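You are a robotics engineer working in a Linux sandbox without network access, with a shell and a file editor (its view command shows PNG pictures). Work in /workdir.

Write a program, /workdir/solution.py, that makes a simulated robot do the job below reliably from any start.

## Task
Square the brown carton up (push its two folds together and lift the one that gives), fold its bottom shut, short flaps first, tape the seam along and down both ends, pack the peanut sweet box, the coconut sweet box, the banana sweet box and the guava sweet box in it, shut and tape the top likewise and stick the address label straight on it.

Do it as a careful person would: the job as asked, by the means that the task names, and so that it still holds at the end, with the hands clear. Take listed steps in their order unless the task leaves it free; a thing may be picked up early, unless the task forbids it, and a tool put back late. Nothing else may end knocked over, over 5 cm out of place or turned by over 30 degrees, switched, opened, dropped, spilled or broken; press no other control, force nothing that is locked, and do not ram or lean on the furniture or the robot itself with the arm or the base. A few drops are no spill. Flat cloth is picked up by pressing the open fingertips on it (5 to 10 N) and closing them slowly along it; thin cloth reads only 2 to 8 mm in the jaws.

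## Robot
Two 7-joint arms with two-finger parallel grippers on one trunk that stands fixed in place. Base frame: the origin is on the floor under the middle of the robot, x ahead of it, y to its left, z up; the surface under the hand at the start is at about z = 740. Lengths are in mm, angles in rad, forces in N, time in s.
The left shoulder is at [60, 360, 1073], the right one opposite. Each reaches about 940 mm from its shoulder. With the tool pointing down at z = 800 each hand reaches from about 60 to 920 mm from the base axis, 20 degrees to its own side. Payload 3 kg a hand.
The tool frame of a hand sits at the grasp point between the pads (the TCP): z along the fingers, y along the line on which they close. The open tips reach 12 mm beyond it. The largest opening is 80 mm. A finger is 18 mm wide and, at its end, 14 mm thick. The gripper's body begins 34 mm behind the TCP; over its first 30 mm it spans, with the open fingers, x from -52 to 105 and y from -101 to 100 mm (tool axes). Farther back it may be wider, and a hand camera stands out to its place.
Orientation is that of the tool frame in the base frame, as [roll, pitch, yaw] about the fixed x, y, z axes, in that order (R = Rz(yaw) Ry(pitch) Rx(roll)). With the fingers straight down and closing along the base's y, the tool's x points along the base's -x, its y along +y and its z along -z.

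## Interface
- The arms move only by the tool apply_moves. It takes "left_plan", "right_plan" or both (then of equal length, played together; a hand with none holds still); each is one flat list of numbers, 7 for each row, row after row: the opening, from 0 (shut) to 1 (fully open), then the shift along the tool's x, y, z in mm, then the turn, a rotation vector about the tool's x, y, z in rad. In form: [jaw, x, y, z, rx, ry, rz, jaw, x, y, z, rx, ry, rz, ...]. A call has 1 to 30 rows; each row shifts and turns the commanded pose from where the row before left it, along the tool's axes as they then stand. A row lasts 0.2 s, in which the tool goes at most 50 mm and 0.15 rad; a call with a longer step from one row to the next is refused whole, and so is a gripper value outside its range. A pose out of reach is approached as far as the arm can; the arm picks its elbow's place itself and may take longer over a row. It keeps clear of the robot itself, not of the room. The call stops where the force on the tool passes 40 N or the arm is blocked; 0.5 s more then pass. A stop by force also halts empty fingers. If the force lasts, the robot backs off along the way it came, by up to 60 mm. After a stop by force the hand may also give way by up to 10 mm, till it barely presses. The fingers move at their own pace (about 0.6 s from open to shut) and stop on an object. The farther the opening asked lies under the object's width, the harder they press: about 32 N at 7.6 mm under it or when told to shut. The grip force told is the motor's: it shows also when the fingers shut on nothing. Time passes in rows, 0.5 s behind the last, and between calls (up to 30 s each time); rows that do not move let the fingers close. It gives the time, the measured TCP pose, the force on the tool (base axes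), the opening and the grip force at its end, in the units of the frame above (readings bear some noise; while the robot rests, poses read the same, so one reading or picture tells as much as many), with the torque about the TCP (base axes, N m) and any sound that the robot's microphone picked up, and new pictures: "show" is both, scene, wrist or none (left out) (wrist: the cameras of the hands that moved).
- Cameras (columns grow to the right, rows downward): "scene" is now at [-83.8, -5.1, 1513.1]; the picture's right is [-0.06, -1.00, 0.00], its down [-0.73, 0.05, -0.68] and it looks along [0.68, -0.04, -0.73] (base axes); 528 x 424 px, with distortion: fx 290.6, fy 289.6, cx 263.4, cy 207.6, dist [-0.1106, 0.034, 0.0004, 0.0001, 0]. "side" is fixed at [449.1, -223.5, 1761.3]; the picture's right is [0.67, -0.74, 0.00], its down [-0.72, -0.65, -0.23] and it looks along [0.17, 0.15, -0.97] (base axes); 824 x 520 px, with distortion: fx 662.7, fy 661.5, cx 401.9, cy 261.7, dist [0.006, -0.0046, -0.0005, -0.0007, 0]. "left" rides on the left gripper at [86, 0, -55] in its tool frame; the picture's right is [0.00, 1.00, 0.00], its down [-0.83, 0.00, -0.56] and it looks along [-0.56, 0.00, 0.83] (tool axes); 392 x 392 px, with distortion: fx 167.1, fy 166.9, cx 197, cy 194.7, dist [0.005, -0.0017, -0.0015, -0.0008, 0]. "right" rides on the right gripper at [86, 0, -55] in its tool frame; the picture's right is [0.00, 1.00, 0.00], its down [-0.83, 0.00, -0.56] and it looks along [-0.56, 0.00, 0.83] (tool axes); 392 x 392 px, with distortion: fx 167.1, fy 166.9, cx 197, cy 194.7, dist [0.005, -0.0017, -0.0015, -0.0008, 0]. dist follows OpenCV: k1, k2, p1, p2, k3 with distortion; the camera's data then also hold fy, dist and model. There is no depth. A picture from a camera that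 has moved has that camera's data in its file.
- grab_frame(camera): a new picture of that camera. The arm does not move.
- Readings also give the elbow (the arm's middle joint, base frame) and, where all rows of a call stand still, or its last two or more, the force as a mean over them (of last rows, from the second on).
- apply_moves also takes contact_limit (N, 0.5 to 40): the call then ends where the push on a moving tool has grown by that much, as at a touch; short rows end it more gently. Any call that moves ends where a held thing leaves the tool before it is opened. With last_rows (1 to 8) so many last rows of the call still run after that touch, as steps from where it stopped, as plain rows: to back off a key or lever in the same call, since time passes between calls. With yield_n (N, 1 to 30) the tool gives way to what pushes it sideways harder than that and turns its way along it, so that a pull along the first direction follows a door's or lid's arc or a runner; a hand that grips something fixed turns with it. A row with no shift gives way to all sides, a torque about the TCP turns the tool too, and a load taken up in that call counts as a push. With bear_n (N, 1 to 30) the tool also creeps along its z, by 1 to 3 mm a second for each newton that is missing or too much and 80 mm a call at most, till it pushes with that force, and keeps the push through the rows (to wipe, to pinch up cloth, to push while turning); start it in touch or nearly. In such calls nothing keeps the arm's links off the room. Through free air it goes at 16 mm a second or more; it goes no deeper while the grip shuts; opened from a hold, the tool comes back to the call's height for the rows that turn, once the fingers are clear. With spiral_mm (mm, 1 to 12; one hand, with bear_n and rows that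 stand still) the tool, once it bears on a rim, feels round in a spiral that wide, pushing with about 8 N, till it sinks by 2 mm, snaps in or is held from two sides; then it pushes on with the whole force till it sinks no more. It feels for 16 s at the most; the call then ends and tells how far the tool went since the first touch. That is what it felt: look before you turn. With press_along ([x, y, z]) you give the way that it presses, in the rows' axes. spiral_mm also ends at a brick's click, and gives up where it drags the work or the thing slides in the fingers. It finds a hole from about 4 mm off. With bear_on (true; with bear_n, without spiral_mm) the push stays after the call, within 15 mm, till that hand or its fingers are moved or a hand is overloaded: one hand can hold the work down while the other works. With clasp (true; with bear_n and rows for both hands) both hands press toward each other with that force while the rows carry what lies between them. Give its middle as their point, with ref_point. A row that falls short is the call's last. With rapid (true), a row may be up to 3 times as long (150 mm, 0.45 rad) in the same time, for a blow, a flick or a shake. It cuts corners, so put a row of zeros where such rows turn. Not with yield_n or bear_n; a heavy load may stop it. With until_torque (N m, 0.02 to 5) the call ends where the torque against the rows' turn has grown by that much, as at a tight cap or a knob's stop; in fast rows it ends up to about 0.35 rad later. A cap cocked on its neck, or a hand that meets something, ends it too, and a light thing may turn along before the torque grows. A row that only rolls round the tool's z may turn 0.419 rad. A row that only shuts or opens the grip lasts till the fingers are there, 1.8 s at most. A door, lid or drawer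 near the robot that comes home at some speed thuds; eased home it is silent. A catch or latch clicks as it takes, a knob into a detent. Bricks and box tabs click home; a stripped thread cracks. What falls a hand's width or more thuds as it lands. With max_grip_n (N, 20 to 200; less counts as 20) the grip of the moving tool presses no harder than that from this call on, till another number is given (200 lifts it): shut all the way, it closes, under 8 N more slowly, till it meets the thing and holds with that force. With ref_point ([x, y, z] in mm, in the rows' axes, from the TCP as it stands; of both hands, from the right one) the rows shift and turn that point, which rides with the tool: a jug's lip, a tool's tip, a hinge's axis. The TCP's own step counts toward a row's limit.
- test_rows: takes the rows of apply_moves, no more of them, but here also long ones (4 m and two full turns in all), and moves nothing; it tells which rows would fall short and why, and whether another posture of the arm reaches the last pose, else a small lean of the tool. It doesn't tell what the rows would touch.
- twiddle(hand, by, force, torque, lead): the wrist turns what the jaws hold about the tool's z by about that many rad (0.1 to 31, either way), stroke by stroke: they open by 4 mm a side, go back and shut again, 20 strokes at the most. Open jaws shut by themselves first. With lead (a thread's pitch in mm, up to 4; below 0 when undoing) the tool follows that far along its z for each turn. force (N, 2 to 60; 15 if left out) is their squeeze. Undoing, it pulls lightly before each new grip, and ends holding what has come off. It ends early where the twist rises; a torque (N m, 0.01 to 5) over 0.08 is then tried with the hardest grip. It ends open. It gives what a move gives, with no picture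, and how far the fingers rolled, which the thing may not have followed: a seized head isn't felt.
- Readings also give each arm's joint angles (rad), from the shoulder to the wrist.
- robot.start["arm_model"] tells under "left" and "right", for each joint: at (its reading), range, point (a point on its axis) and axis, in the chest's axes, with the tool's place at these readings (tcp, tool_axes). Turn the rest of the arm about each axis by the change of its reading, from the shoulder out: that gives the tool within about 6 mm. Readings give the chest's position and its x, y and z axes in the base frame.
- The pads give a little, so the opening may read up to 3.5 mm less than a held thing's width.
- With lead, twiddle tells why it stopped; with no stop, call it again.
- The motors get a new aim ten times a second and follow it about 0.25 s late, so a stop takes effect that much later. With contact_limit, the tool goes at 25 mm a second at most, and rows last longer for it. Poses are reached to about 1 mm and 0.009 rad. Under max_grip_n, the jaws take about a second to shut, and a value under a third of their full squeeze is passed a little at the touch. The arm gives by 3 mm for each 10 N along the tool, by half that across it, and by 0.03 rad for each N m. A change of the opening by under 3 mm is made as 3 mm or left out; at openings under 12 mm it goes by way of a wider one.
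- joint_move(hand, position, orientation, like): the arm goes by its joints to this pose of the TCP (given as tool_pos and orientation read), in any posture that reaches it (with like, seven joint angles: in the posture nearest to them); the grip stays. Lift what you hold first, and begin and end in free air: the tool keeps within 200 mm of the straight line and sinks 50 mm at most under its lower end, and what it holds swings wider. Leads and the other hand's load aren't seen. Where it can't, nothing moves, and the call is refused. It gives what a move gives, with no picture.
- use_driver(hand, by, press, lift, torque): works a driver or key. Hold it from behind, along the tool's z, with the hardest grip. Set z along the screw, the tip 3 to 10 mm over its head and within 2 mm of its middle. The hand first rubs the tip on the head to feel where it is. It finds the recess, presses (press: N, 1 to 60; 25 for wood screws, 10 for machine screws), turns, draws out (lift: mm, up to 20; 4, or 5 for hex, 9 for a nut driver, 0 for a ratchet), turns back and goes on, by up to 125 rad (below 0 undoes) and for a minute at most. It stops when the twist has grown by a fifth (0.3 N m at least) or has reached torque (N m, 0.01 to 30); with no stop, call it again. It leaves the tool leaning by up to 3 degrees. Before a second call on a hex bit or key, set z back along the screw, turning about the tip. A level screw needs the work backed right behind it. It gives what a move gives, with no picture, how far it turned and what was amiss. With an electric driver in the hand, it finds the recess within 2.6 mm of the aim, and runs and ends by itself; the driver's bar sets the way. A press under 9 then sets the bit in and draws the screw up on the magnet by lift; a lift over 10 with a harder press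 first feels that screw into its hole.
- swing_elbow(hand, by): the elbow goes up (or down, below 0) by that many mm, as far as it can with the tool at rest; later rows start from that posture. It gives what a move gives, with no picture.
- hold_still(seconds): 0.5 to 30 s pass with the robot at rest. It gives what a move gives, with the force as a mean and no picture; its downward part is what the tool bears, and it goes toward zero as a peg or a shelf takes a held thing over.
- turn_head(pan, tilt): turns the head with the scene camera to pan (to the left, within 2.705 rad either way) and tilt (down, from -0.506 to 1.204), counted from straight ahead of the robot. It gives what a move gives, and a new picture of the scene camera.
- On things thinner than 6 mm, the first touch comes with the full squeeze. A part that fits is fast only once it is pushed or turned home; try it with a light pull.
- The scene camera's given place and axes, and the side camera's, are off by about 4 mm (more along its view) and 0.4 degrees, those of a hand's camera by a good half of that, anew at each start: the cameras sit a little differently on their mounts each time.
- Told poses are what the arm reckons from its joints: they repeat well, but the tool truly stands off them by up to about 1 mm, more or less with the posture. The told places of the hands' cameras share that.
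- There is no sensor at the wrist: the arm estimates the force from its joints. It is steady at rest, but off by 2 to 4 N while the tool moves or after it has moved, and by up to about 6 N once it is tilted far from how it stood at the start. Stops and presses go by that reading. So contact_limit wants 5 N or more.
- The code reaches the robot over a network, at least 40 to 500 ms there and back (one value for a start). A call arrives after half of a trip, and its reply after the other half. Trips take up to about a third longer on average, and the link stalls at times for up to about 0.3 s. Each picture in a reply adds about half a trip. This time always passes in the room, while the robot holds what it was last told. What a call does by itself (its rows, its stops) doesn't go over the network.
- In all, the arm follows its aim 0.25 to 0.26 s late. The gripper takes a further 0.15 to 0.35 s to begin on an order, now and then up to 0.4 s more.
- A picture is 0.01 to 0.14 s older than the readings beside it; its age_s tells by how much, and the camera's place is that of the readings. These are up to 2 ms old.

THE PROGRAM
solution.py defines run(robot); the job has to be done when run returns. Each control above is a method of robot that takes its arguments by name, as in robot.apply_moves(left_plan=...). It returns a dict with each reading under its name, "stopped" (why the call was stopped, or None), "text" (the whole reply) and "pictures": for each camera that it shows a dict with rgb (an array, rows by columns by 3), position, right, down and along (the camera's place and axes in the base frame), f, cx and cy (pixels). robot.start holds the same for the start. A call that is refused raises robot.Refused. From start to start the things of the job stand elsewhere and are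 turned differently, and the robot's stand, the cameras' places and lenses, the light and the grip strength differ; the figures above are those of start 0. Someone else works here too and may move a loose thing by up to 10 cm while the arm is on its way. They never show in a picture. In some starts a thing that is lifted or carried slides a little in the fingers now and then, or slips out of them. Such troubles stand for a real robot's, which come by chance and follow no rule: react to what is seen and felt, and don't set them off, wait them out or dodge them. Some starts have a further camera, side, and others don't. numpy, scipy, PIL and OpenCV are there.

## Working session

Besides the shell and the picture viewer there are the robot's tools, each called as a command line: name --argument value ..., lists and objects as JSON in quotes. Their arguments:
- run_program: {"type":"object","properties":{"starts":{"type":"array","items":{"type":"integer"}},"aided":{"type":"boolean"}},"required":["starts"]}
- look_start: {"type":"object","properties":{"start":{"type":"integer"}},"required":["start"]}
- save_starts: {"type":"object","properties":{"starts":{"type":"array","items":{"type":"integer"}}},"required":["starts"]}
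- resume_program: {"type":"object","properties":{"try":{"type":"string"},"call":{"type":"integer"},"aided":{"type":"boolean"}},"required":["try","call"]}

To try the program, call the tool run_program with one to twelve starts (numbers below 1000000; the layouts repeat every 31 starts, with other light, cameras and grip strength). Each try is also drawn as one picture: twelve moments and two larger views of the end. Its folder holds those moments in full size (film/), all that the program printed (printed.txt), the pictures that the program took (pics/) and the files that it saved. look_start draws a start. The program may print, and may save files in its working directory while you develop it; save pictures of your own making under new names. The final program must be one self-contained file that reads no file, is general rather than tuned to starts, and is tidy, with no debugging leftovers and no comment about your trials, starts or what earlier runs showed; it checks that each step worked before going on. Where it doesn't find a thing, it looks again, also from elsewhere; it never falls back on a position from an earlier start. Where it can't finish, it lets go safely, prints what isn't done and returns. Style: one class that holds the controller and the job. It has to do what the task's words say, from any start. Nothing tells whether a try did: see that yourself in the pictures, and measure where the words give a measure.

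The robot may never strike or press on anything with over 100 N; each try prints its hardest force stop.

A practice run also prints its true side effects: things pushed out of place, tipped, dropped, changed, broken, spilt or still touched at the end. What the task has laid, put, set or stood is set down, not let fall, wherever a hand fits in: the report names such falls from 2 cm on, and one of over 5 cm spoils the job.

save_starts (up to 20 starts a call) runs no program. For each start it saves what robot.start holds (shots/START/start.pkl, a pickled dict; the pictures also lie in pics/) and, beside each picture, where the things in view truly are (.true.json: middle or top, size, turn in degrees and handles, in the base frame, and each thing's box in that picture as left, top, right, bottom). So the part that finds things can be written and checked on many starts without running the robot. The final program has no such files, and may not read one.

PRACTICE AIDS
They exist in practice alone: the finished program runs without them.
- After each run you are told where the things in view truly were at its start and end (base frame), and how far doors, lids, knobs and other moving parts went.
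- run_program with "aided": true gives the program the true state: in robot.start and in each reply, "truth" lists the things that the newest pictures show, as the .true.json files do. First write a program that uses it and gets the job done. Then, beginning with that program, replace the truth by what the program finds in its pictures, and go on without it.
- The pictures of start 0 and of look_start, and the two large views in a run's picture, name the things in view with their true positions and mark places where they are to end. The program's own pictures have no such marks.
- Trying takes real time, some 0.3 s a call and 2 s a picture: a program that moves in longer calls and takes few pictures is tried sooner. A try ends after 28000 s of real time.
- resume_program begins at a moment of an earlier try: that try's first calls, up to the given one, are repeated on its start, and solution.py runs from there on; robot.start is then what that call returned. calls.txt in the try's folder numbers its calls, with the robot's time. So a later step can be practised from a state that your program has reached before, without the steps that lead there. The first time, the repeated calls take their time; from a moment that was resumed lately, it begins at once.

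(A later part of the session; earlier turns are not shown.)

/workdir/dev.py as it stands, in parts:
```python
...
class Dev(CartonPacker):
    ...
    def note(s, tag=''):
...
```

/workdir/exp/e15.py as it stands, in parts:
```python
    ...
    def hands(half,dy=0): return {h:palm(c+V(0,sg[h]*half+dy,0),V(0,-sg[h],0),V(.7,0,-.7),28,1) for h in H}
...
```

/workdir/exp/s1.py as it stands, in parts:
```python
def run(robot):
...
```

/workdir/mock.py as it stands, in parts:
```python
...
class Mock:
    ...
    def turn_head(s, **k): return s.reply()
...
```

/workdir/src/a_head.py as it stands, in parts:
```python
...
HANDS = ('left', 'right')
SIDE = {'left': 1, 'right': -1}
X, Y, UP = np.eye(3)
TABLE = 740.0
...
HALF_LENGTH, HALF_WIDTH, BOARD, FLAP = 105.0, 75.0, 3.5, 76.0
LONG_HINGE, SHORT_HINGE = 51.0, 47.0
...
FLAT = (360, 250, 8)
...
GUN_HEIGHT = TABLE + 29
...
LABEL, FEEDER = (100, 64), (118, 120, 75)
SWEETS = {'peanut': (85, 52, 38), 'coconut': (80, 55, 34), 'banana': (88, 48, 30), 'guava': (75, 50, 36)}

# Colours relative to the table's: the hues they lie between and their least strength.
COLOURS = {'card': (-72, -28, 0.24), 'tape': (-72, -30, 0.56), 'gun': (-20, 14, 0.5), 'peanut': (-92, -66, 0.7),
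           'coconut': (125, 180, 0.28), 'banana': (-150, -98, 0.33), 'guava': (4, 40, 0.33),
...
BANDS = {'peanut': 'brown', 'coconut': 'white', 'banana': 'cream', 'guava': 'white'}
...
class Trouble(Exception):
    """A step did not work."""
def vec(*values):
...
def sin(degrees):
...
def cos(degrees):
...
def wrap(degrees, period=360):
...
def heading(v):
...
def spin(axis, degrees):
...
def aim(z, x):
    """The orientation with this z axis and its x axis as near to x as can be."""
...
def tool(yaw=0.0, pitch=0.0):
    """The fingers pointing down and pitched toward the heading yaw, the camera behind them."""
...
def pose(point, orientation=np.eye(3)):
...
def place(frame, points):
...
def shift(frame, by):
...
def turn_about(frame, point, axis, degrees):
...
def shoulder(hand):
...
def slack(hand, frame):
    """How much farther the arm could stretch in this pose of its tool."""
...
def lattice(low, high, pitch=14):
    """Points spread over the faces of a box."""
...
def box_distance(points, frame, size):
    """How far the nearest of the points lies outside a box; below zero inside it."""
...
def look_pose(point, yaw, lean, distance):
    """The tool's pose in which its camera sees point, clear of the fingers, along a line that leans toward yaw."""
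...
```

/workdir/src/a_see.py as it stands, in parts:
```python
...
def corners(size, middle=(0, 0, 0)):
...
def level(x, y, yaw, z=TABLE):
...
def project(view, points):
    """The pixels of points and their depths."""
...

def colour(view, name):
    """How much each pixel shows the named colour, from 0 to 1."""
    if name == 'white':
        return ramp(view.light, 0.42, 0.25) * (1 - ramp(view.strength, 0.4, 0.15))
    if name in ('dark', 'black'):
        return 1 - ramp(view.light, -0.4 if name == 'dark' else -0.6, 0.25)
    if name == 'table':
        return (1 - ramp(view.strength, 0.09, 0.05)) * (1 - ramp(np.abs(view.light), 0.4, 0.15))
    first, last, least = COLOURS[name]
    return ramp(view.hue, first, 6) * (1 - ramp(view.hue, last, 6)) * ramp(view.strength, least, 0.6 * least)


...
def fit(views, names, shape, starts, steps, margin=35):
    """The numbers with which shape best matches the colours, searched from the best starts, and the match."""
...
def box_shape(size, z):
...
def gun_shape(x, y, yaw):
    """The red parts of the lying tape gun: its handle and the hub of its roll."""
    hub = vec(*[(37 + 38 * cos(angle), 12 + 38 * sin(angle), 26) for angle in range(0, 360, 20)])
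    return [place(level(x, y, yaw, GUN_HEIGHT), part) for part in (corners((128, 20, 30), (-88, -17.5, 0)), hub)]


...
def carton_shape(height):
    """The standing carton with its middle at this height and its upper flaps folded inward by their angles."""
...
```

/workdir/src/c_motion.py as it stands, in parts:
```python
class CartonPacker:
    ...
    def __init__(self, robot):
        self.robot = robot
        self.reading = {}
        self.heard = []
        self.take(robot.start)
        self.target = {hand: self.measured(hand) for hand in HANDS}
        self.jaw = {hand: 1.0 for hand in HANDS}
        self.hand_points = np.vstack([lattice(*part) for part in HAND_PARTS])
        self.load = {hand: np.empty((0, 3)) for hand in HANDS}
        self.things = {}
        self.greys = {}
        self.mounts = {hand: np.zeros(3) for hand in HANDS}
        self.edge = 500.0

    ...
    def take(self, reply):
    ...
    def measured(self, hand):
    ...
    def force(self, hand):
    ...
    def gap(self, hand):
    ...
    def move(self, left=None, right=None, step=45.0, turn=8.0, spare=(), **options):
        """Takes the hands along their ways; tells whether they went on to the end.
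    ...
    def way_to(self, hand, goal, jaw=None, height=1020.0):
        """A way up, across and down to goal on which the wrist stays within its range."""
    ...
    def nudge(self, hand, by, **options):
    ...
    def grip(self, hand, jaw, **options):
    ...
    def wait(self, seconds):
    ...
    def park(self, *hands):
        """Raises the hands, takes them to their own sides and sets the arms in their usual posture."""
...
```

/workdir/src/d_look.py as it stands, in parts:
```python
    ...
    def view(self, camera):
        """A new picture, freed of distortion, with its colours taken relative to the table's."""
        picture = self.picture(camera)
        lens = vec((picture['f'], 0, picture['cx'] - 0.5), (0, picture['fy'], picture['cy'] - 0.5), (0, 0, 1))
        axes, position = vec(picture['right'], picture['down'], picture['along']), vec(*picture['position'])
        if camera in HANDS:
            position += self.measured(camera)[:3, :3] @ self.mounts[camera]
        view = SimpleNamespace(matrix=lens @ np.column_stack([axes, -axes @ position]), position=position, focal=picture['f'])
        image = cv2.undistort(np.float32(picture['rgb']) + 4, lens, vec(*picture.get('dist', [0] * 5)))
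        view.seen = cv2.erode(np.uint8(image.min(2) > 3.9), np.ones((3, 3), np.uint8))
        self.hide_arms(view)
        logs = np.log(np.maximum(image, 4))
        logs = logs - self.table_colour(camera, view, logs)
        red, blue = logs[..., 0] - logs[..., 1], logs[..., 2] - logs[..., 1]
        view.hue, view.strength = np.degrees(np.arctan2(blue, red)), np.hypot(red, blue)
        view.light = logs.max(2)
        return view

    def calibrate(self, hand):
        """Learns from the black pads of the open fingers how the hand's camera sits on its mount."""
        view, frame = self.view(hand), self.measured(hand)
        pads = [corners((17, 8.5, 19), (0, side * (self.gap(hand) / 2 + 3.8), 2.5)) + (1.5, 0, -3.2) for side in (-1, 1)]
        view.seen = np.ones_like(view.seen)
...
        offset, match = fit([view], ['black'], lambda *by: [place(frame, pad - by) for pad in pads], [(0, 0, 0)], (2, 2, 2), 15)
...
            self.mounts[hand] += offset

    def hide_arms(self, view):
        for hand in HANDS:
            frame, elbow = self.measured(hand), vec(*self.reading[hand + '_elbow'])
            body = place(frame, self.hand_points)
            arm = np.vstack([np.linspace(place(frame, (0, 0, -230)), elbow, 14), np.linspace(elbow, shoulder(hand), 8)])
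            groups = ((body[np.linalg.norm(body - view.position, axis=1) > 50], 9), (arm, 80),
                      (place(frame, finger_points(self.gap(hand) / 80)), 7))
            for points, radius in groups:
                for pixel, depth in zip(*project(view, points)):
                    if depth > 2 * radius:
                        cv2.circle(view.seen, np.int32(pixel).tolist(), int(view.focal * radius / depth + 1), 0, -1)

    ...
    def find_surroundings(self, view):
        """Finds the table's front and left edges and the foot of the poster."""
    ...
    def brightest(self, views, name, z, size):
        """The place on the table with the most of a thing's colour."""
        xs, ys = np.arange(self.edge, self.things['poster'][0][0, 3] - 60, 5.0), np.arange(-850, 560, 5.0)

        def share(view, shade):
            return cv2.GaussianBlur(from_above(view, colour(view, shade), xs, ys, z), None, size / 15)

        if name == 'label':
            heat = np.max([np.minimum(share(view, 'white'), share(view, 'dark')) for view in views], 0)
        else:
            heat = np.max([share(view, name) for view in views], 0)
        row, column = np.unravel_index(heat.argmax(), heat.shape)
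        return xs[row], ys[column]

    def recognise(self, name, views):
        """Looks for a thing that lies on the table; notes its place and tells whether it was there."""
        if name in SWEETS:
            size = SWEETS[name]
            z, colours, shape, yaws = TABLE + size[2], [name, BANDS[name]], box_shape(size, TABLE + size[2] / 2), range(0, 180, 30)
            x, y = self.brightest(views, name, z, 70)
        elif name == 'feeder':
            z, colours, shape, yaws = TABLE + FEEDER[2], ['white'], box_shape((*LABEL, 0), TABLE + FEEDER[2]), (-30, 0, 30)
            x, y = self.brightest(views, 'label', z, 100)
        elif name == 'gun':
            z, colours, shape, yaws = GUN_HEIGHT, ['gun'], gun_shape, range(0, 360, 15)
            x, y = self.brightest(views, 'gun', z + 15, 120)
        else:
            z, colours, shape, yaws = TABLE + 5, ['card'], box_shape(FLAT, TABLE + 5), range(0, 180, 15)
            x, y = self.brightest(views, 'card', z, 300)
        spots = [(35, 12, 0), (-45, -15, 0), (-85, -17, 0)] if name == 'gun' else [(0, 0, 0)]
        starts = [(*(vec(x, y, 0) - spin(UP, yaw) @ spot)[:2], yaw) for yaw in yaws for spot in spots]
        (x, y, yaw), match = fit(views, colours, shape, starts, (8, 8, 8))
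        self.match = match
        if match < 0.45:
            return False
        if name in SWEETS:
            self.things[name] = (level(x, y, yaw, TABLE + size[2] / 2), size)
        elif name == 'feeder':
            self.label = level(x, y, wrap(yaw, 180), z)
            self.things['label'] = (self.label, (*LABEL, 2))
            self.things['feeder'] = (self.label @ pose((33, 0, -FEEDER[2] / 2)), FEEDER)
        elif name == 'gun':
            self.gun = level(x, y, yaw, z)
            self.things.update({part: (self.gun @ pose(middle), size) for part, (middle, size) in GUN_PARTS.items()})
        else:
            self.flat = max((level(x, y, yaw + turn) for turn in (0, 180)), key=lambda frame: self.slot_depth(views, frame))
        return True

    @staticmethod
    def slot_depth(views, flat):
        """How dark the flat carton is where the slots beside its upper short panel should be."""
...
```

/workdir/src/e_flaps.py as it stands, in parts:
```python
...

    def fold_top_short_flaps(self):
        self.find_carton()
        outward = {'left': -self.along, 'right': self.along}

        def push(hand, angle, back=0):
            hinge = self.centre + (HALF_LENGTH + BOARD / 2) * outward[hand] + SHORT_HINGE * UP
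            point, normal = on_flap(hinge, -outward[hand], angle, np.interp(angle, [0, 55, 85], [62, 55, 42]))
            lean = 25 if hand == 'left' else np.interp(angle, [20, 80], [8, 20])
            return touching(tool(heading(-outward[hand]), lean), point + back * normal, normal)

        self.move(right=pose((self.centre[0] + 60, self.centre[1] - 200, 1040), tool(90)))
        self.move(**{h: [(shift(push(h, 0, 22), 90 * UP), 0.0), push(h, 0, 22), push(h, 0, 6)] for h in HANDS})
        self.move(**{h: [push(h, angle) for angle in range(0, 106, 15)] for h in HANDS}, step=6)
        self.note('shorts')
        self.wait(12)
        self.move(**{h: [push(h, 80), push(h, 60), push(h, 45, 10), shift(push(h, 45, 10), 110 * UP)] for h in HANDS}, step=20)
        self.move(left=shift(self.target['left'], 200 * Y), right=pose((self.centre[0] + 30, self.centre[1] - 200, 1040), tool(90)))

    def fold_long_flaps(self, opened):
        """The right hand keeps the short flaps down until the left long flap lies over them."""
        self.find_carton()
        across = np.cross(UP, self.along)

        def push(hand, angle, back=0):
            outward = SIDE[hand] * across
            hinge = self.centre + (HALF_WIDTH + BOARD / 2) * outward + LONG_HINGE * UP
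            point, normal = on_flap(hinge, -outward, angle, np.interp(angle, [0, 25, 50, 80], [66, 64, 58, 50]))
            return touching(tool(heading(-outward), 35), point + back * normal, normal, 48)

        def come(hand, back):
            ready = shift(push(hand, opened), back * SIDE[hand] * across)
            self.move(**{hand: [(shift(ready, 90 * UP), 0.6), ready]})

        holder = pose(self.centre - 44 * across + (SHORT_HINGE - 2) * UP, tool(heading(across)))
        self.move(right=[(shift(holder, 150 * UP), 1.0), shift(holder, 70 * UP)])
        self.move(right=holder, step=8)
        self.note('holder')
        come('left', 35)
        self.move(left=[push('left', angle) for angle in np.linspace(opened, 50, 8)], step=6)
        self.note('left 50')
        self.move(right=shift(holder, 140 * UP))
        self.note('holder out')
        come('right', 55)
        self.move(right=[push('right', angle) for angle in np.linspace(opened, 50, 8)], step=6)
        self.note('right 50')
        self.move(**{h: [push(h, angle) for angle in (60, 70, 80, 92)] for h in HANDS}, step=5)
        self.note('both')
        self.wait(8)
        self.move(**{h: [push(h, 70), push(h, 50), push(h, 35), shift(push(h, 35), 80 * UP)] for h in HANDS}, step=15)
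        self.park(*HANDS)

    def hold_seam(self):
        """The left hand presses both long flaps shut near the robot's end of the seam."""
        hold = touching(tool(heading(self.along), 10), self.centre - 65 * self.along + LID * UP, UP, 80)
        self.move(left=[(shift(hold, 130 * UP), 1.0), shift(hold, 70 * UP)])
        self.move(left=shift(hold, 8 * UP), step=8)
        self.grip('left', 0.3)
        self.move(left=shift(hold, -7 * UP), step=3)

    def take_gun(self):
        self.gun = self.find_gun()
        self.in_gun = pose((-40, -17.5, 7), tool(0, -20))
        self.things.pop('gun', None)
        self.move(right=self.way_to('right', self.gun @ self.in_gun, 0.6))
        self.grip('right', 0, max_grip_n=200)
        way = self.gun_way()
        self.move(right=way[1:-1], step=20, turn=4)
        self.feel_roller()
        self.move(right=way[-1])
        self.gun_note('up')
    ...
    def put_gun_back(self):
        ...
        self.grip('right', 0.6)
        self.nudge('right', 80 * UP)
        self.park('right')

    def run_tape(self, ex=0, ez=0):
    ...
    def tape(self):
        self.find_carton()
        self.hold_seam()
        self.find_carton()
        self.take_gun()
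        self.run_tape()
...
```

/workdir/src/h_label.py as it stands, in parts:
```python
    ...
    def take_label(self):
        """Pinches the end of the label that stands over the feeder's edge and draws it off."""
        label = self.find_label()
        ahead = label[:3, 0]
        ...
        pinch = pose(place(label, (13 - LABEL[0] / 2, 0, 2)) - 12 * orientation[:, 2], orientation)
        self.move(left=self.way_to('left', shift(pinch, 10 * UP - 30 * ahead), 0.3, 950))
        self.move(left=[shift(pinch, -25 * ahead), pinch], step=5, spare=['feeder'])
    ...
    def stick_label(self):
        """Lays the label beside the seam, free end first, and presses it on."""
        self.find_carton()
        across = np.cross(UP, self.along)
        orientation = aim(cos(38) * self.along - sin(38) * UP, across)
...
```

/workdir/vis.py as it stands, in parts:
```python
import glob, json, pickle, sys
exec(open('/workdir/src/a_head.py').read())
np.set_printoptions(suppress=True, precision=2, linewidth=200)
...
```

```bash
cd /workdir && python3 - <<'EOF'
s = open('src/a_see.py').read()
s = s.replace("(37 + 38 * cos(angle), 12 + 38 * sin(angle), 26)", "(35.5 + 35 * cos(angle), 11 + 35 * sin(angle), 26)").replace("corners((128, 20, 30), (-88, -17.5, 0))", "corners((127, 20, 26), (-87.5, -17, 0))")
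s = s.replace("def colour(view", '''def in_sight(view, shape):
    """The share of a shape's corners that the view shows."""
    columns, rows = np.int32(project(view, np.vstack(shape))[0]).T
    inside = (columns >= 0) & (columns < view.seen.shape[1]) & (rows >= 0) & (rows < view.seen.shape[0])
    return view.seen[rows[inside], columns[inside]].sum() / len(rows)


def colour(view''')
open('src/a_see.py', 'w').write(s)

s = open('src/d_look.py').read()
i = s.index('    def calibrate'); j = s.index('    def hide_arms')
s = s[:i] + '''    def calibrate(self, hand, view):
        """Learns from the black pads of the open fingers how the hand's camera sits on its mount."""
        frame, view = self.measured(hand), SimpleNamespace(**vars(view))
        pads = [corners((17, 8.5, 19), (1.5, side * (self.gap(hand) / 2 + 3.8), -0.7)) for side in (-1, 1)]
        view.seen = np.ones_like(view.seen)
        view.seen[int(project(view, place(frame, (9, 0, -9)))[0][1]):] = 0
        offset, match = fit([view], ['black'], lambda *by: [place(frame, pad - by) for pad in pads], [(0, 0, 0)], (2, 2, 2), 15)
        if match > 0.2 and np.abs(offset).max() < 11:
            self.mounts[hand].append(self.mount(hand) + offset)

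    def mount(self, hand):
        return np.median(self.mounts[hand] or [(0, 0, 0)], 0)

''' + s[j:]
s = s.replace("@ self.mounts[camera]", "@ self.mount(camera)")
i = s.index('    def recognise'); j = s.index('    @staticmethod\n    def slot_depth')
s = s[:i] + '''    def recognise(self, name, views):
        """Looks for a thing that lies on the table; notes its place and tells whether it was there."""
        spots = [(0, 0, 0)]
        if name in SWEETS:
            z = TABLE + SWEETS[name][2] / 2
            colours, shape, yaws = [name, BANDS[name]], box_shape(SWEETS[name], z), range(0, 180, 30)
            spot = self.brightest(views, name, z + 10, 70)
        elif name == 'label':
            z = TABLE + FEEDER[2]
            colours, shape, yaws = ['white'], box_shape((*LABEL, 0), z), (-30, 0, 30)
            spot = self.brightest(views, name, z, 100)
        elif name == 'gun':
            z, spots = GUN_HEIGHT, [(35, 12, 0), (-45, -15, 0), (-85, -17, 0)]
            colours, shape, yaws = ['gun'], gun_shape, range(0, 360, 15)
            spot = self.brightest(views, name, z + 15, 120)
        else:
            z = TABLE
            colours, shape, yaws = ['card'], box_shape(FLAT, z + 5), range(0, 180, 15)
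            spot = self.brightest(views, 'card', z, 300)
        starts = [(*(spot - (spin(UP, yaw) @ own)[:2]), yaw) for yaw in yaws for own in spots]
        (x, y, yaw), match = fit(views, colours, shape, starts, (8, 8, 8))
        self.match = match
        if match < 0.4 or max(in_sight(view, shape(x, y, yaw)) for view in views) < 0.7:
            return False
        frame = level(x, y, wrap(yaw, 180) if name == 'label' else yaw, z)
        if name == 'flat':
            frame = max((frame, level(x, y, yaw + 180)), key=lambda turned: self.slot_depth(views, turned))
        self.note_place(name, frame)
        return True

    def note_place(self, name, frame):
        self.places[name] = frame
        parts = {name: ((0, 0, 0), SWEETS[name])} if name in SWEETS else PARTS.get(name, {})
        self.things.update({part: (frame @ pose(middle), size) for part, (middle, size) in parts.items()})

''' + s[j:]
s = s.replace("        return xs[row], ys[column]", "        return vec(xs[row], ys[column])")
s += '''
    def look_at(self, hand, point, distance=340):
        """A view of point from above."""
        yaw = np.clip(heading(point - shoulder(hand)), -45, 45)
        poses = [look_pose(point, yaw, lean, distance) for lean in (12, 20, 28, 36, 44)]
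        goal = max(poses, key=lambda frame: min(slack(hand, frame), 25))
        self.move(**{hand: self.way_to(hand, shift(goal, max(0, 1020 - goal[2, 3]) * UP), 1.0)})
        view = self.view(hand)
        self.calibrate(hand, view)
        return view

    def overviews(self):
        """Yields views of the whole table: first from the head, then from the hands."""
        self.move(**{hand: self.way_to(hand, pose((380, 560 * SIDE[hand], 1100), tool())) for hand in HANDS})
        for pan, tilt in ((-0.15, 0.8), (0.2, 0.9), (-0.5, 0.9)):
            self.take(self.robot.turn_head(pan=pan, tilt=tilt))
            yield self.view('scene')
        for hand, y in (('left', 300), ('left', 0), ('right', -550), ('right', -250)):
            for ahead in (100, 300):
                view = self.look_at(hand, vec(self.edge + ahead, y, TABLE), 420)
                self.park(hand)
                yield view

    def search(self, names):
        missing = list(names)
        for view in self.overviews():
            missing = [name for name in missing if not self.recognise(name, [view])]
            if not missing:
                return
        raise Trouble('not found: ' + ', '.join(missing))

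    def find(self, name):
        """Looks closely at a thing on the table, and at the boxes around it, and gives its frame."""
        hand = 'right' if name in ('flat', 'gun') else 'left'
        for _ in range(4):
            before = self.places[name][:3, 3]
            view = self.look_at(hand, before, 400 if name == 'flat' else 340)
            for other in self.loose:
                if other != name and in_sight(view, [place(self.places[other], corners(SWEETS[other]))]) == 1:
                    self.recognise(other, [view])
            if not self.recognise(name, [view]):
                self.search([name])
            elif np.linalg.norm(self.places[name][:3, 3] - before) < 60:
                return self.places[name]
        raise Trouble(f'the {name} cannot be seen clearly')

    def survey(self):
        view = next(self.overviews())
        self.find_surroundings(view)
        self.find_surroundings(self.view('scene'))
        self.search(['flat', 'gun', 'label', *SWEETS])
        for name in ('gun', 'flat'):
            self.find(name)
        self.park('right')
        for name in (*SWEETS, 'label'):
            self.find(name)

    def carton_views(self, hands):
        """Views of the carton from its sides, with the other things blanked out."""
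        middle = vec(*self.centre[:2], 840)
        self.move(**{hand: self.way_to(hand, look_pose(middle, -70 * SIDE[hand], 46, 430), height=1050) for hand in hands})
        views = [self.view(hand) for hand in hands]
        for view in views:
            for name in {'roll', 'gun', 'peanut'} & set(self.things):
                frame, size = self.things[name]
                pixels, depths = project(view, place(frame, corners(size)))
                if depths.min() > 100:
                    cv2.fillConvexPoly(view.seen, cv2.convexHull(np.int32(pixels)), 0)
        return views

    def fit_carton(self, hands, shape, yaw, angles):
        """Fits a shape of the carton around its last place; gives its heading and angles."""
        for _ in range(3):
            views = self.carton_views(hands)
            starts = [(self.centre[0] + x, self.centre[1] + y, yaw, *angles) for x in (0, -70, 70) for y in (0, -70, 70)]
            (x, y, yaw, *found), match = fit(views, ['card'], shape, starts, (6, 6, 3, *[10] * len(angles)))
            moved, self.centre = np.hypot(x - self.centre[0], y - self.centre[1]), vec(x, y, self.centre[2])
            self.match = match
            if match > 0.6 and moved < 60:
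                return yaw, found
        raise Trouble('the carton does not stand as it should')

    def find_carton(self, *hands):
        """Finds the standing carton and the angles of its upper flaps."""
        yaw, angles = self.fit_carton(hands or HANDS, carton_shape(self.centre[2]), heading(self.along), self.flaps)
        self.along, self.flaps = spin(UP, yaw) @ X, list(np.minimum(angles, 90))
'''
open('src/d_look.py', 'w').write(s)

s = open('src/a_head.py').read()
i = s.index('GUN_PARTS'); j = s.index('\n', i)
s = s[:i] + s[j + 1:]
s = s.replace("\n# Colours rel", """
# The boxes that the gun and the label on its feeder fill, in their own frames: middle and size.
PARTS = {'gun': {'gun': ((70, -30, 0), (168, 66, 58)), 'roll': ((37, 12, 0), (104, 104, 58)), 'handle': ((-85, -17.5, 0), (136, 24, 36))},
         'label': {'label': ((0, 0, 0), (*LABEL, 2)), 'feeder': ((33, 0, -FEEDER[2] / 2), FEEDER)}}

# Colours rel""")
open('src/a_head.py', 'w').write(s)
s = open('src/c_motion.py').read()
s = s.replace("{hand: np.zeros(3) for hand in HANDS}", "{hand: [] for hand in HANDS}\n        self.places = {}\n        self.loose = list(SWEETS)")
open('src/c_motion.py', 'w').write(s)
EOF
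cat > src/d_square.py <<'EOF'

    # ---------------------------------------------------------------- squaring the carton up

    def room(self, points, names):
        return min(box_distance(points, *self.things[name]) for name in names)

    def fixed_things(self):
        return [name for name in self.things if name not in SWEETS]

    def flat_way(self, start, goal):
        """The frames along which the flat carton slides to goal, clear of the feeder, the gun and the poster."""
        outline = lattice(vec(-184, -127, 5), vec(184, 127, 5.1), 30)
        outline = outline[(np.abs(outline[:, :2]) == (184, 127)).any(1) & (outline[:, 2] == 5)]
        first, turn = heading(start[:3, 0]), wrap(heading(goal[:3, 0]) - heading(start[:3, 0]))
        ends = vec((*start[:2, 3], first), (*goal[:2, 3], first + turn))

        def frames(stops):
            return [level(*numbers) for a, b in zip(stops, stops[1:])
                    for numbers in np.linspace(a, b, int(np.abs((b - a) / (20, 20, 6)).max()) + 2)[1:]]

        def merit(way):
            points = np.vstack([place(frame, outline) for frame in way[1:]])
            return min(self.room(points, self.fixed_things()), 15) - len(way) / 5

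        middle = ends.mean(0)
        vias = [(x, y) for x in middle[0] + np.arange(-120, 121, 40) for y in middle[1] + np.arange(-120, 121, 40) if x > self.edge + 50]
        stops = [[ends[0], vec(*via, first + a * turn), vec(*via, first + b * turn), ends[1]]
                 for via in vias for a, b in ((0, 1), (0, 0), (1, 1), (0.5, 0.5))]
        return max(([start, *frames(way)] for way in [ends, *stops]), key=merit)

    def drag(self, way, height, jaw):
        """Presses the right fingertips on the middle of the carton and slides it along the table by these frames."""
        turn = wrap(heading(way[-1][:3, 0]) - heading(way[0][:3, 0]))
        touch = np.linalg.inv(way[0]) @ pose(way[0][:3, 3] + (height + 12) * UP, tool(-turn / 2 - abs(turn) / 4))
        self.move(right=self.way_to('right', shift(way[0] @ touch, 25 * UP), jaw))
        self.move(right=shift(way[0] @ touch, -4 * UP), step=3)
        print('press', self.force('right'))
        self.move(right=[shift(frame @ touch, -4 * UP) for frame in way[1:]], step=10, turn=4)
        print('slid', self.force('right'))
        self.nudge('right', 60 * UP)

    def lay_flat(self):
        """Slides the flat carton to where it is squared, with its bottom flaps toward the robot."""
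        for _ in range(4):
            flat = self.find('flat')
            print('flat', flat[:2, 3], heading(flat[:3, 0]))
            if np.linalg.norm(flat[:2, 3] - self.flat_spot[:2, 3]) < 12 and abs(wrap(heading(flat[:3, 0]) + 90)) < 4:
                return flat
            way = self.flat_way(flat, self.flat_spot)
            if self.clear_boxes(way):
                continue
            self.drag(way, 9, 1.0)
        raise Trouble('the flat carton does not slide')

    def square_up(self):
        """Pushes the folds together, lifts the right one, and bends the open tube past square so that it stays."""
        flat = self.lay_flat()
        frame, yaw = shift(flat, -HALF_WIDTH * flat[:3, 0]), heading(flat[:3, 0])
        hook, thumb, wall = vec(-9, -40, 12), vec(-9, 40, 12), 2 * HALF_WIDTH

        def left(x, z, pitch=0.0):
            orientation = tool(yaw, pitch)
            return pose(place(frame, (x, 0, z + 18 * sin(pitch))) - orientation @ (-9, 0, 12), orientation)

        def right(x, z, tilt=15, finger=hook):
            orientation = spin(frame[:3, 0], -tilt) @ tool(yaw + 135)
            return pose(place(frame, (x, 20 if finger is hook else -36, z)) - orientation @ finger, orientation)

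        def opened(angle):
            """Both hands with the short walls at angle; the left one keeps its body off the rising wall."""
            squeeze, carry = np.interp(angle, [10, 25, 40], [14, 1, 0]), np.interp(angle, [25, 65], [0, 127])
            pitch = np.interp(angle, [35, 65], [0, 22])
            body = place(np.linalg.inv(frame) @ left(-HALF_LENGTH, 1, pitch), self.hand_points)
            body = body[body[:, 2] < wall]
            depth = ((body[:, 0] + HALF_LENGTH) * sin(angle) - (body[:, 2] - BOARD) * cos(angle) + BOARD).max() / sin(angle)
            return (left(-HALF_LENGTH - max(0, depth) * (angle > 45) + squeeze + carry, np.interp(angle, [15, 25], [1, 3]), pitch),
                    right(HALF_LENGTH + wall * cos(angle) + BOARD * sin(angle) - squeeze + carry, max(4, wall * sin(angle) - 5)))

        def both(angles, step):
            lefts, rights = zip(*map(opened, angles))
            self.move(left=list(lefts), right=list(rights), step=step)
            print(angles[-1], self.force('left'), self.force('right'))

        self.move(left=self.way_to('left', left(-115, 25), 0.75), right=self.way_to('right', right(267, 25), 1.0))
        self.move(left=left(-115, 1), right=right(267, 4), step=6)
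        self.move(left=left(-91, 0.5), right=right(241, 4), step=3)
        print('squeeze', self.force('left'), self.force('right'))
        self.move(right=[opened(5)[1], opened(10)[1]], step=2)
        both((15, 20, 25), 4)
        both(range(30, 96, 5), 10)
        x = place(np.linalg.inv(frame) @ self.target['right'], thumb)[0]
        self.move(right=right(x, 151.5, 8, thumb), step=3, turn=3)
        self.note('pressed')
        self.move(left=[shift(self.target['left'], -out * frame[:3, 0] + up * UP) for out, up in ((15, 0), (60, 60), (160, 200))])
        self.move(right=right(x, 152, -4, thumb), turn=4)

        def top(angle, lead, depth):
            return right(x + wall * (cos(angle) - cos(92)) - lead, 2 * BOARD + wall * sin(angle) - depth, -4, thumb)

        self.move(right=[top(a, np.interp(a, [90, 105], [0, 4]), np.interp(a, [100, 132], [5, 1])) for a in np.linspace(92, 132, 8)], step=16)
        self.note('over')
        self.wait(20)
        self.move(right=[top(angle, 0, 0) for angle in np.linspace(132, 88, 8)] + [top(88, 0, -40)], step=16)
        self.centre = place(frame, (127, 0, HALF_WIDTH + BOARD))
        self.tube_yaw = yaw

    def find_tube(self):
        self.tube_yaw, (angle,) = self.fit_carton(HANDS, tube_shape, self.tube_yaw, [85])
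        print('tube', self.centre, self.tube_yaw, angle, self.match)
        return level(*self.centre[:2], self.tube_yaw, self.centre[2]), angle

    def stand_up(self):
        """Takes the lying tube by its upper bottom flap and stands it on its top flaps, its length pointing ahead."""
        tube, angle = self.find_tube()
        self.note('lying')

        def pinch(frame, hinge, inward):
            orientation = aim(cos(25) * inward + sin(25) * X, sin(25) * -inward + cos(25) * X)
            return frame @ pose(hinge - 66 * inward, orientation)

        grasp = pinch(tube, vec(HALF_WIDTH * cos(angle), -LONG_HINGE, HALF_WIDTH * sin(angle) + 1.5), cos(22) * Y - sin(22) * UP)
        axis, back = -tube[:3, 0], -tube[:3, 1]
        self.park('left')
        self.move(right=self.way_to('right', shift(grasp, 28 * back + 45 * UP), 1.0))
        self.move(right=[shift(grasp, 28 * back), grasp], step=20)
        print('gap', self.grip('right', 0, max_grip_n=200))
        way = [shift(turn_about(grasp, self.centre, axis, turn), np.interp(turn, [0, 15, 45], [0, 45, 75]) * UP) for turn in (5, 10, 15, 30, 45, 60, 70)]
        self.move(right=way, step=15, turn=4)
        self.note('hanging')
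        self.centre, self.along, self.flaps = vec(*self.spot, TABLE + LONG_HINGE + FLAP), X, [0, 0, 0, 0]
        standing = level(*self.spot, 180, self.centre[2])
        down = pinch(standing, vec(0, HALF_WIDTH + BOARD / 2, LONG_HINGE), -UP)
        self.move(right=[shift(turn_about(down, self.centre, UP, turn), 20 * UP) for turn in (60, 30, 0)], step=20, turn=5)
        self.note('above')
        self.move(right=down, step=4)
        self.grip('right', 0.5)
        self.move(right=self.target['right'] @ pose((0, 0, -70)))
EOF
python3 - <<'EOF'
s = open('/workdir/src/e_flaps.py').read()
s = s.replace("def fold_top_short_flaps", "def fold_short_flaps")
s = s.replace("""        self.move(right=pose((self.centre[0] + 60, self.centre[1] - 200, 1040), tool(90)))
        self.move(**{h: [(shift(push(h, 0, 22), 90 * UP), 0.0), push(h, 0, 22), push(h, 0, 6)] for h in HANDS})""", """        self.move(right=pose(self.centre + (60, -200, 250), tool(90)))
        self.move(**{h: [(shift(push(h, 0, 22), 90 * UP), 0.0), push(h, 0, 22), push(h, 0, 6)] for h in HANDS})""")
s = s.replace("pose((self.centre[0] + 30, self.centre[1] - 200, 1040), tool(90)))\n", "pose(self.centre + (30, -200, 250), tool(90)))\n        self.flaps[2:] = 63, 63\n")
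s = s.replace('''def fold_long_flaps(self, opened):
        """The right hand keeps the short flaps down until the left long flap lies over them."""
        self.find_carton()
''', '''def fold_long_flaps(self):
        """The right hand keeps the short flaps down until the left long flap lies over them."""
        self.find_carton()
        opened = dict(zip(HANDS, self.flaps))
''').replace("push(hand, opened)", "push(hand, opened[hand])").replace("push('left', angle) for angle in np.linspace(opened,", "push('left', angle) for angle in np.linspace(opened['left'],").replace("np.linspace(opened, 50", "np.linspace(opened['right'], 50")
s = s.replace("""for h in HANDS}, step=15)
        self.park(*HANDS)
""", """for h in HANDS}, step=15)
        self.flaps = [53, 53, 90, 90]
""")
s = s.replace("self.gun = self.find_gun()", "self.gun = self.find('gun')").replace("        self.things.pop('gun', None)\n", "        for part in PARTS['gun']:\n            del self.things[part]\n")
s = s.replace("        self.nudge('right', 80 * UP)\n", "        self.nudge('right', 80 * UP)\n        self.note_place('gun', self.gun)\n")
s = s.replace("""        self.hold_seam()
        self.find_carton()""", """        self.hold_seam()
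        self.flaps = [90] * 4
        self.find_carton('right')""")
s = s.replace("        self.move(left=[(shift(hold, 130 * UP), 1.0), shift(hold, 70 * UP)])", "        self.park('right')\n        self.move(left=[(shift(hold, 130 * UP), 1.0), shift(hold, 70 * UP)])")
open('/workdir/src/e_flaps.py', 'w').write(s)
s = open('/workdir/src/h_label.py').read()
s = s.replace("self.find_label()", "self.find('label')").replace("        self.move(left=self.way_to('left', shift(pinch, 10", "        del self.things['label']\n        self.move(left=self.way_to('left', shift(pinch, 10").replace("self.find_carton()\n        across", "self.find_carton('right')\n        across").replace("        self.find_carton()\n        dabs", "        self.find_carton('right')\n        dabs")
open('/workdir/src/h_label.py', 'w').write(s)
EOF
```

```text
(no output)
```

```bash
cd /workdir; ls; wc -l src/*.py; cat mk; cat src/a_head.py
```

```text
__pycache__
aid.py
data.py
dev.py
dry.py
exp
kin.py
last.sh
lay.py
laytab.py
lib.py
mk
mk.sh
mock.py
mont.py
off.py
pics
runs
shots
solution.py
src
start0
t1.py
v
vis.py
  170 src/a_head.py
  128 src/a_see.py
  160 src/c_motion.py
  217 src/d_look.py
  137 src/d_square.py
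  157 src/e_flaps.py
   55 src/f_late.py
   84 src/g_pack.py
   40 src/h_label.py
    4 src/z_tail.py
 1152 total
#!/usr/bin/env python3
"""mk exp.py [runprefix checkpoint]  -> solution.py (dev build);  mk final -> tidy build"""
import sys, glob, pickle, base64, py_compile
src = ''.join(open(f).read() for f in sorted(glob.glob('src/*.py')))
if sys.argv[1] != 'final':
    src += open('dev.py').read() + open('aid.py').read() + open(sys.argv[1]).read()
    if len(sys.argv) > 2:
        d = glob.glob('runs/%s*' % sys.argv[2])[0]; ck = pickle.load(open(d + '/ck.pkl', 'rb'))
        n, st = ck[sys.argv[3]]
        if len(sys.argv) > 4: n = int(sys.argv[4])
        print('try', d[5:], 'call', n, [l for l in open(d + '/calls.txt') if l.split() and l.split()[0] == str(n)])
        src += '\nCK = %r\n' % base64.b64encode(pickle.dumps((n, st)))
open('solution.py', 'w').write(src); py_compile.compile('solution.py', doraise=True)
"""Square, close, tape, pack and label a carton with two arms.

Lengths are in mm, forces in N and angles in degrees; poses are 4 x 4 matrices in the base frame.
"""
from types import SimpleNamespace

import cv2
import numpy as np
from scipy.optimize import minimize
from scipy.spatial.transform import Rotation

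HANDS = ('left', 'right')
SIDE = {'left': 1, 'right': -1}
X, Y, UP = np.eye(3)
TABLE = 740.0

# The carton: half its inner length and width, the board, the flaps and their hinges' distance from its middle.
HALF_LENGTH, HALF_WIDTH, BOARD, FLAP = 105.0, 75.0, 3.5, 76.0
LONG_HINGE, SHORT_HINGE = 51.0, 47.0
LID = LONG_HINGE + BOARD / 2
FLAT = (360, 250, 8)

# The tape gun in its own frame: the roller's middle and radius, and where the handle is taken.
ROLLER, ROLLER_RADIUS = np.array([141.4, -49.6, 0.0]), 12.3
GUN_HEIGHT = TABLE + 29

LABEL, FEEDER = (100, 64), (118, 120, 75)
SWEETS = {'peanut': (85, 52, 38), 'coconut': (80, 55, 34), 'banana': (88, 48, 30), 'guava': (75, 50, 36)}

# The boxes that the gun and the label on its feeder fill, in their own frames: middle and size.
PARTS = {'gun': {'gun': ((70, -30, 0), (168, 66, 58)), 'roll': ((37, 12, 0), (104, 104, 58)), 'handle': ((-85, -17.5, 0), (136, 24, 36))},
         'label': {'label': ((0, 0, 0), (*LABEL, 2)), 'feeder': ((33, 0, -FEEDER[2] / 2), FEEDER)}}

# Colours relative to the table's: the hues they lie between and their least strength.
COLOURS = {'card': (-72, -28, 0.24), 'tape': (-72, -30, 0.56), 'gun': (-20, 14, 0.5), 'peanut': (-92, -66, 0.7),
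           'coconut': (125, 180, 0.28), 'banana': (-150, -98, 0.33), 'guava': (4, 40, 0.33),
           'cream': (-105, -70, 0.27), 'brown': (-70, -20, 0.55)}
BANDS = {'peanut': 'brown', 'coconut': 'white', 'banana': 'cream', 'guava': 'white'}

# The hand's body, block, camera and wrist as boxes in the tool frame.
HAND_PARTS = [((-20, -102, -60), (20, 102, -35)), ((-30, -102, -105), (30, 102, -60)), ((-53, -16, -84), (-30, 16, -46)),
              ((30, -18, -83), (105, 18, -50)), ((-45, -45, -250), (45, 45, -115)), ((-20, -100, -160), (20, -45, -120))]


class Trouble(Exception):
    """A step did not work."""


def vec(*values):
    return np.array(values, float)


def unit(v):
    return np.asarray(v, float) / np.linalg.norm(v)


def sin(degrees):
    return np.sin(np.radians(degrees))


def cos(degrees):
    return np.cos(np.radians(degrees))


def wrap(degrees, period=360):
    return (degrees + period / 2) % period - period / 2


def heading(v):
    return np.degrees(np.arctan2(v[1], v[0]))


def spin(axis, degrees):
    return cv2.Rodrigues(np.radians(degrees) * np.asarray(axis, float))[0]


def aim(z, x):
    """The orientation with this z axis and its x axis as near to x as can be."""
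    z = unit(z)
    x = unit(x - z * (x @ z))
    return np.column_stack([x, np.cross(z, x), z])


def tool(yaw=0.0, pitch=0.0):
    """The fingers pointing down and pitched toward the heading yaw, the camera behind them."""
    return spin(UP, yaw) @ spin(Y, -pitch) @ aim(-UP, -X)


def pose(point, orientation=np.eye(3)):
    frame = np.eye(4)
    frame[:3, :3], frame[:3, 3] = orientation, point
    return frame


def place(frame, points):
    return np.asarray(points, float) @ frame[:3, :3].T + frame[:3, 3]


def shift(frame, by):
    return pose(frame[:3, 3] + by, frame[:3, :3])


def turn_about(frame, point, axis, degrees):
    rotation = spin(axis, degrees)
    return pose(point + rotation @ (frame[:3, 3] - point), rotation @ frame[:3, :3])


def turn_between(a, b):
    return Rotation.from_matrix(a[:3, :3].T @ b[:3, :3]).as_rotvec()


def yaw_of(frame):
    """The heading of a tool's pose once its fingers are swung straight down."""
    swing = Rotation.align_vectors([-UP], [frame[:3, 2]])[0]
    return heading(swing.apply(-frame[:3, 0]))


def shoulder(hand):
    return vec(60, 360 * SIDE[hand], 1073)


def slack(hand, frame):
    """How much farther the arm could stretch in this pose of its tool."""
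    back = shoulder(hand) - place(frame, (0, 0, -210))
    return 715 - np.linalg.norm(back - 88 * unit(back - frame[:3, 2] * (back @ frame[:3, 2])))


def lattice(low, high, pitch=14):
    """Points spread over the faces of a box."""
    axes = [np.linspace(a, b, int(np.ceil((b - a) / pitch)) + 1) for a, b in zip(low, high)]
    points = np.stack(np.meshgrid(*axes), -1).reshape(-1, 3)
    return points[((points == low) | (points == high)).any(1)]


def finger_points(jaw):
    return vec(*[(x, side * (40 * jaw + y), z) for x in (-9, 0, 9) for side in (-1, 1)
                 for z, thickness in ((12, 14), (0, 16), (-12, 19), (-24, 24), (-35, 26)) for y in (0, thickness)])


def box_distance(points, frame, size):
    """How far the nearest of the points lies outside a box; below zero inside it."""
    beyond = np.abs((points - frame[:3, 3]) @ frame[:3, :3]) - np.divide(size, 2)
    return (np.linalg.norm(np.maximum(beyond, 0), axis=-1) + np.minimum(beyond.max(-1), 0)).min()


def touching(orientation, point, normal, gap=0.0):
    """The tool's pose in which the fingertips just meet, at this point, a face with this outward normal."""
    tips = vec(*[(x, y, 12) for x in (-9, 9) for y in (-13 - gap / 2, 13 + gap / 2)]) @ orientation.T
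    depth = tips @ normal
    return pose(point - tips[depth < depth.min() + 1.5].mean(0), orientation)


def on_flap(hinge, inward, angle, radius):
    """A point on the outer face of a flap that is folded inward by angle, and that face's normal."""
    normal = sin(angle) * UP - cos(angle) * inward
    return hinge + radius * (cos(angle) * UP + sin(angle) * inward) + BOARD / 2 * normal, normal


def look_pose(point, yaw, lean, distance):
    """The tool's pose in which its camera sees point, clear of the fingers, along a line that leans toward yaw."""
    orientation = tool(yaw, lean - 12)
    return pose(point - distance * tool(yaw, lean)[:, 2] - orientation @ vec(86, 0, -55), orientation)


def gun_frame(roller, down, travel):
    """The gun's frame with its roller at this point, pointing along down and taping along travel."""
    y = -aim(down, travel)[:, 0]
    axes = np.column_stack([unit(down), y, np.cross(unit(down), y)])
    return pose(roller - axes @ ROLLER, axes)
```

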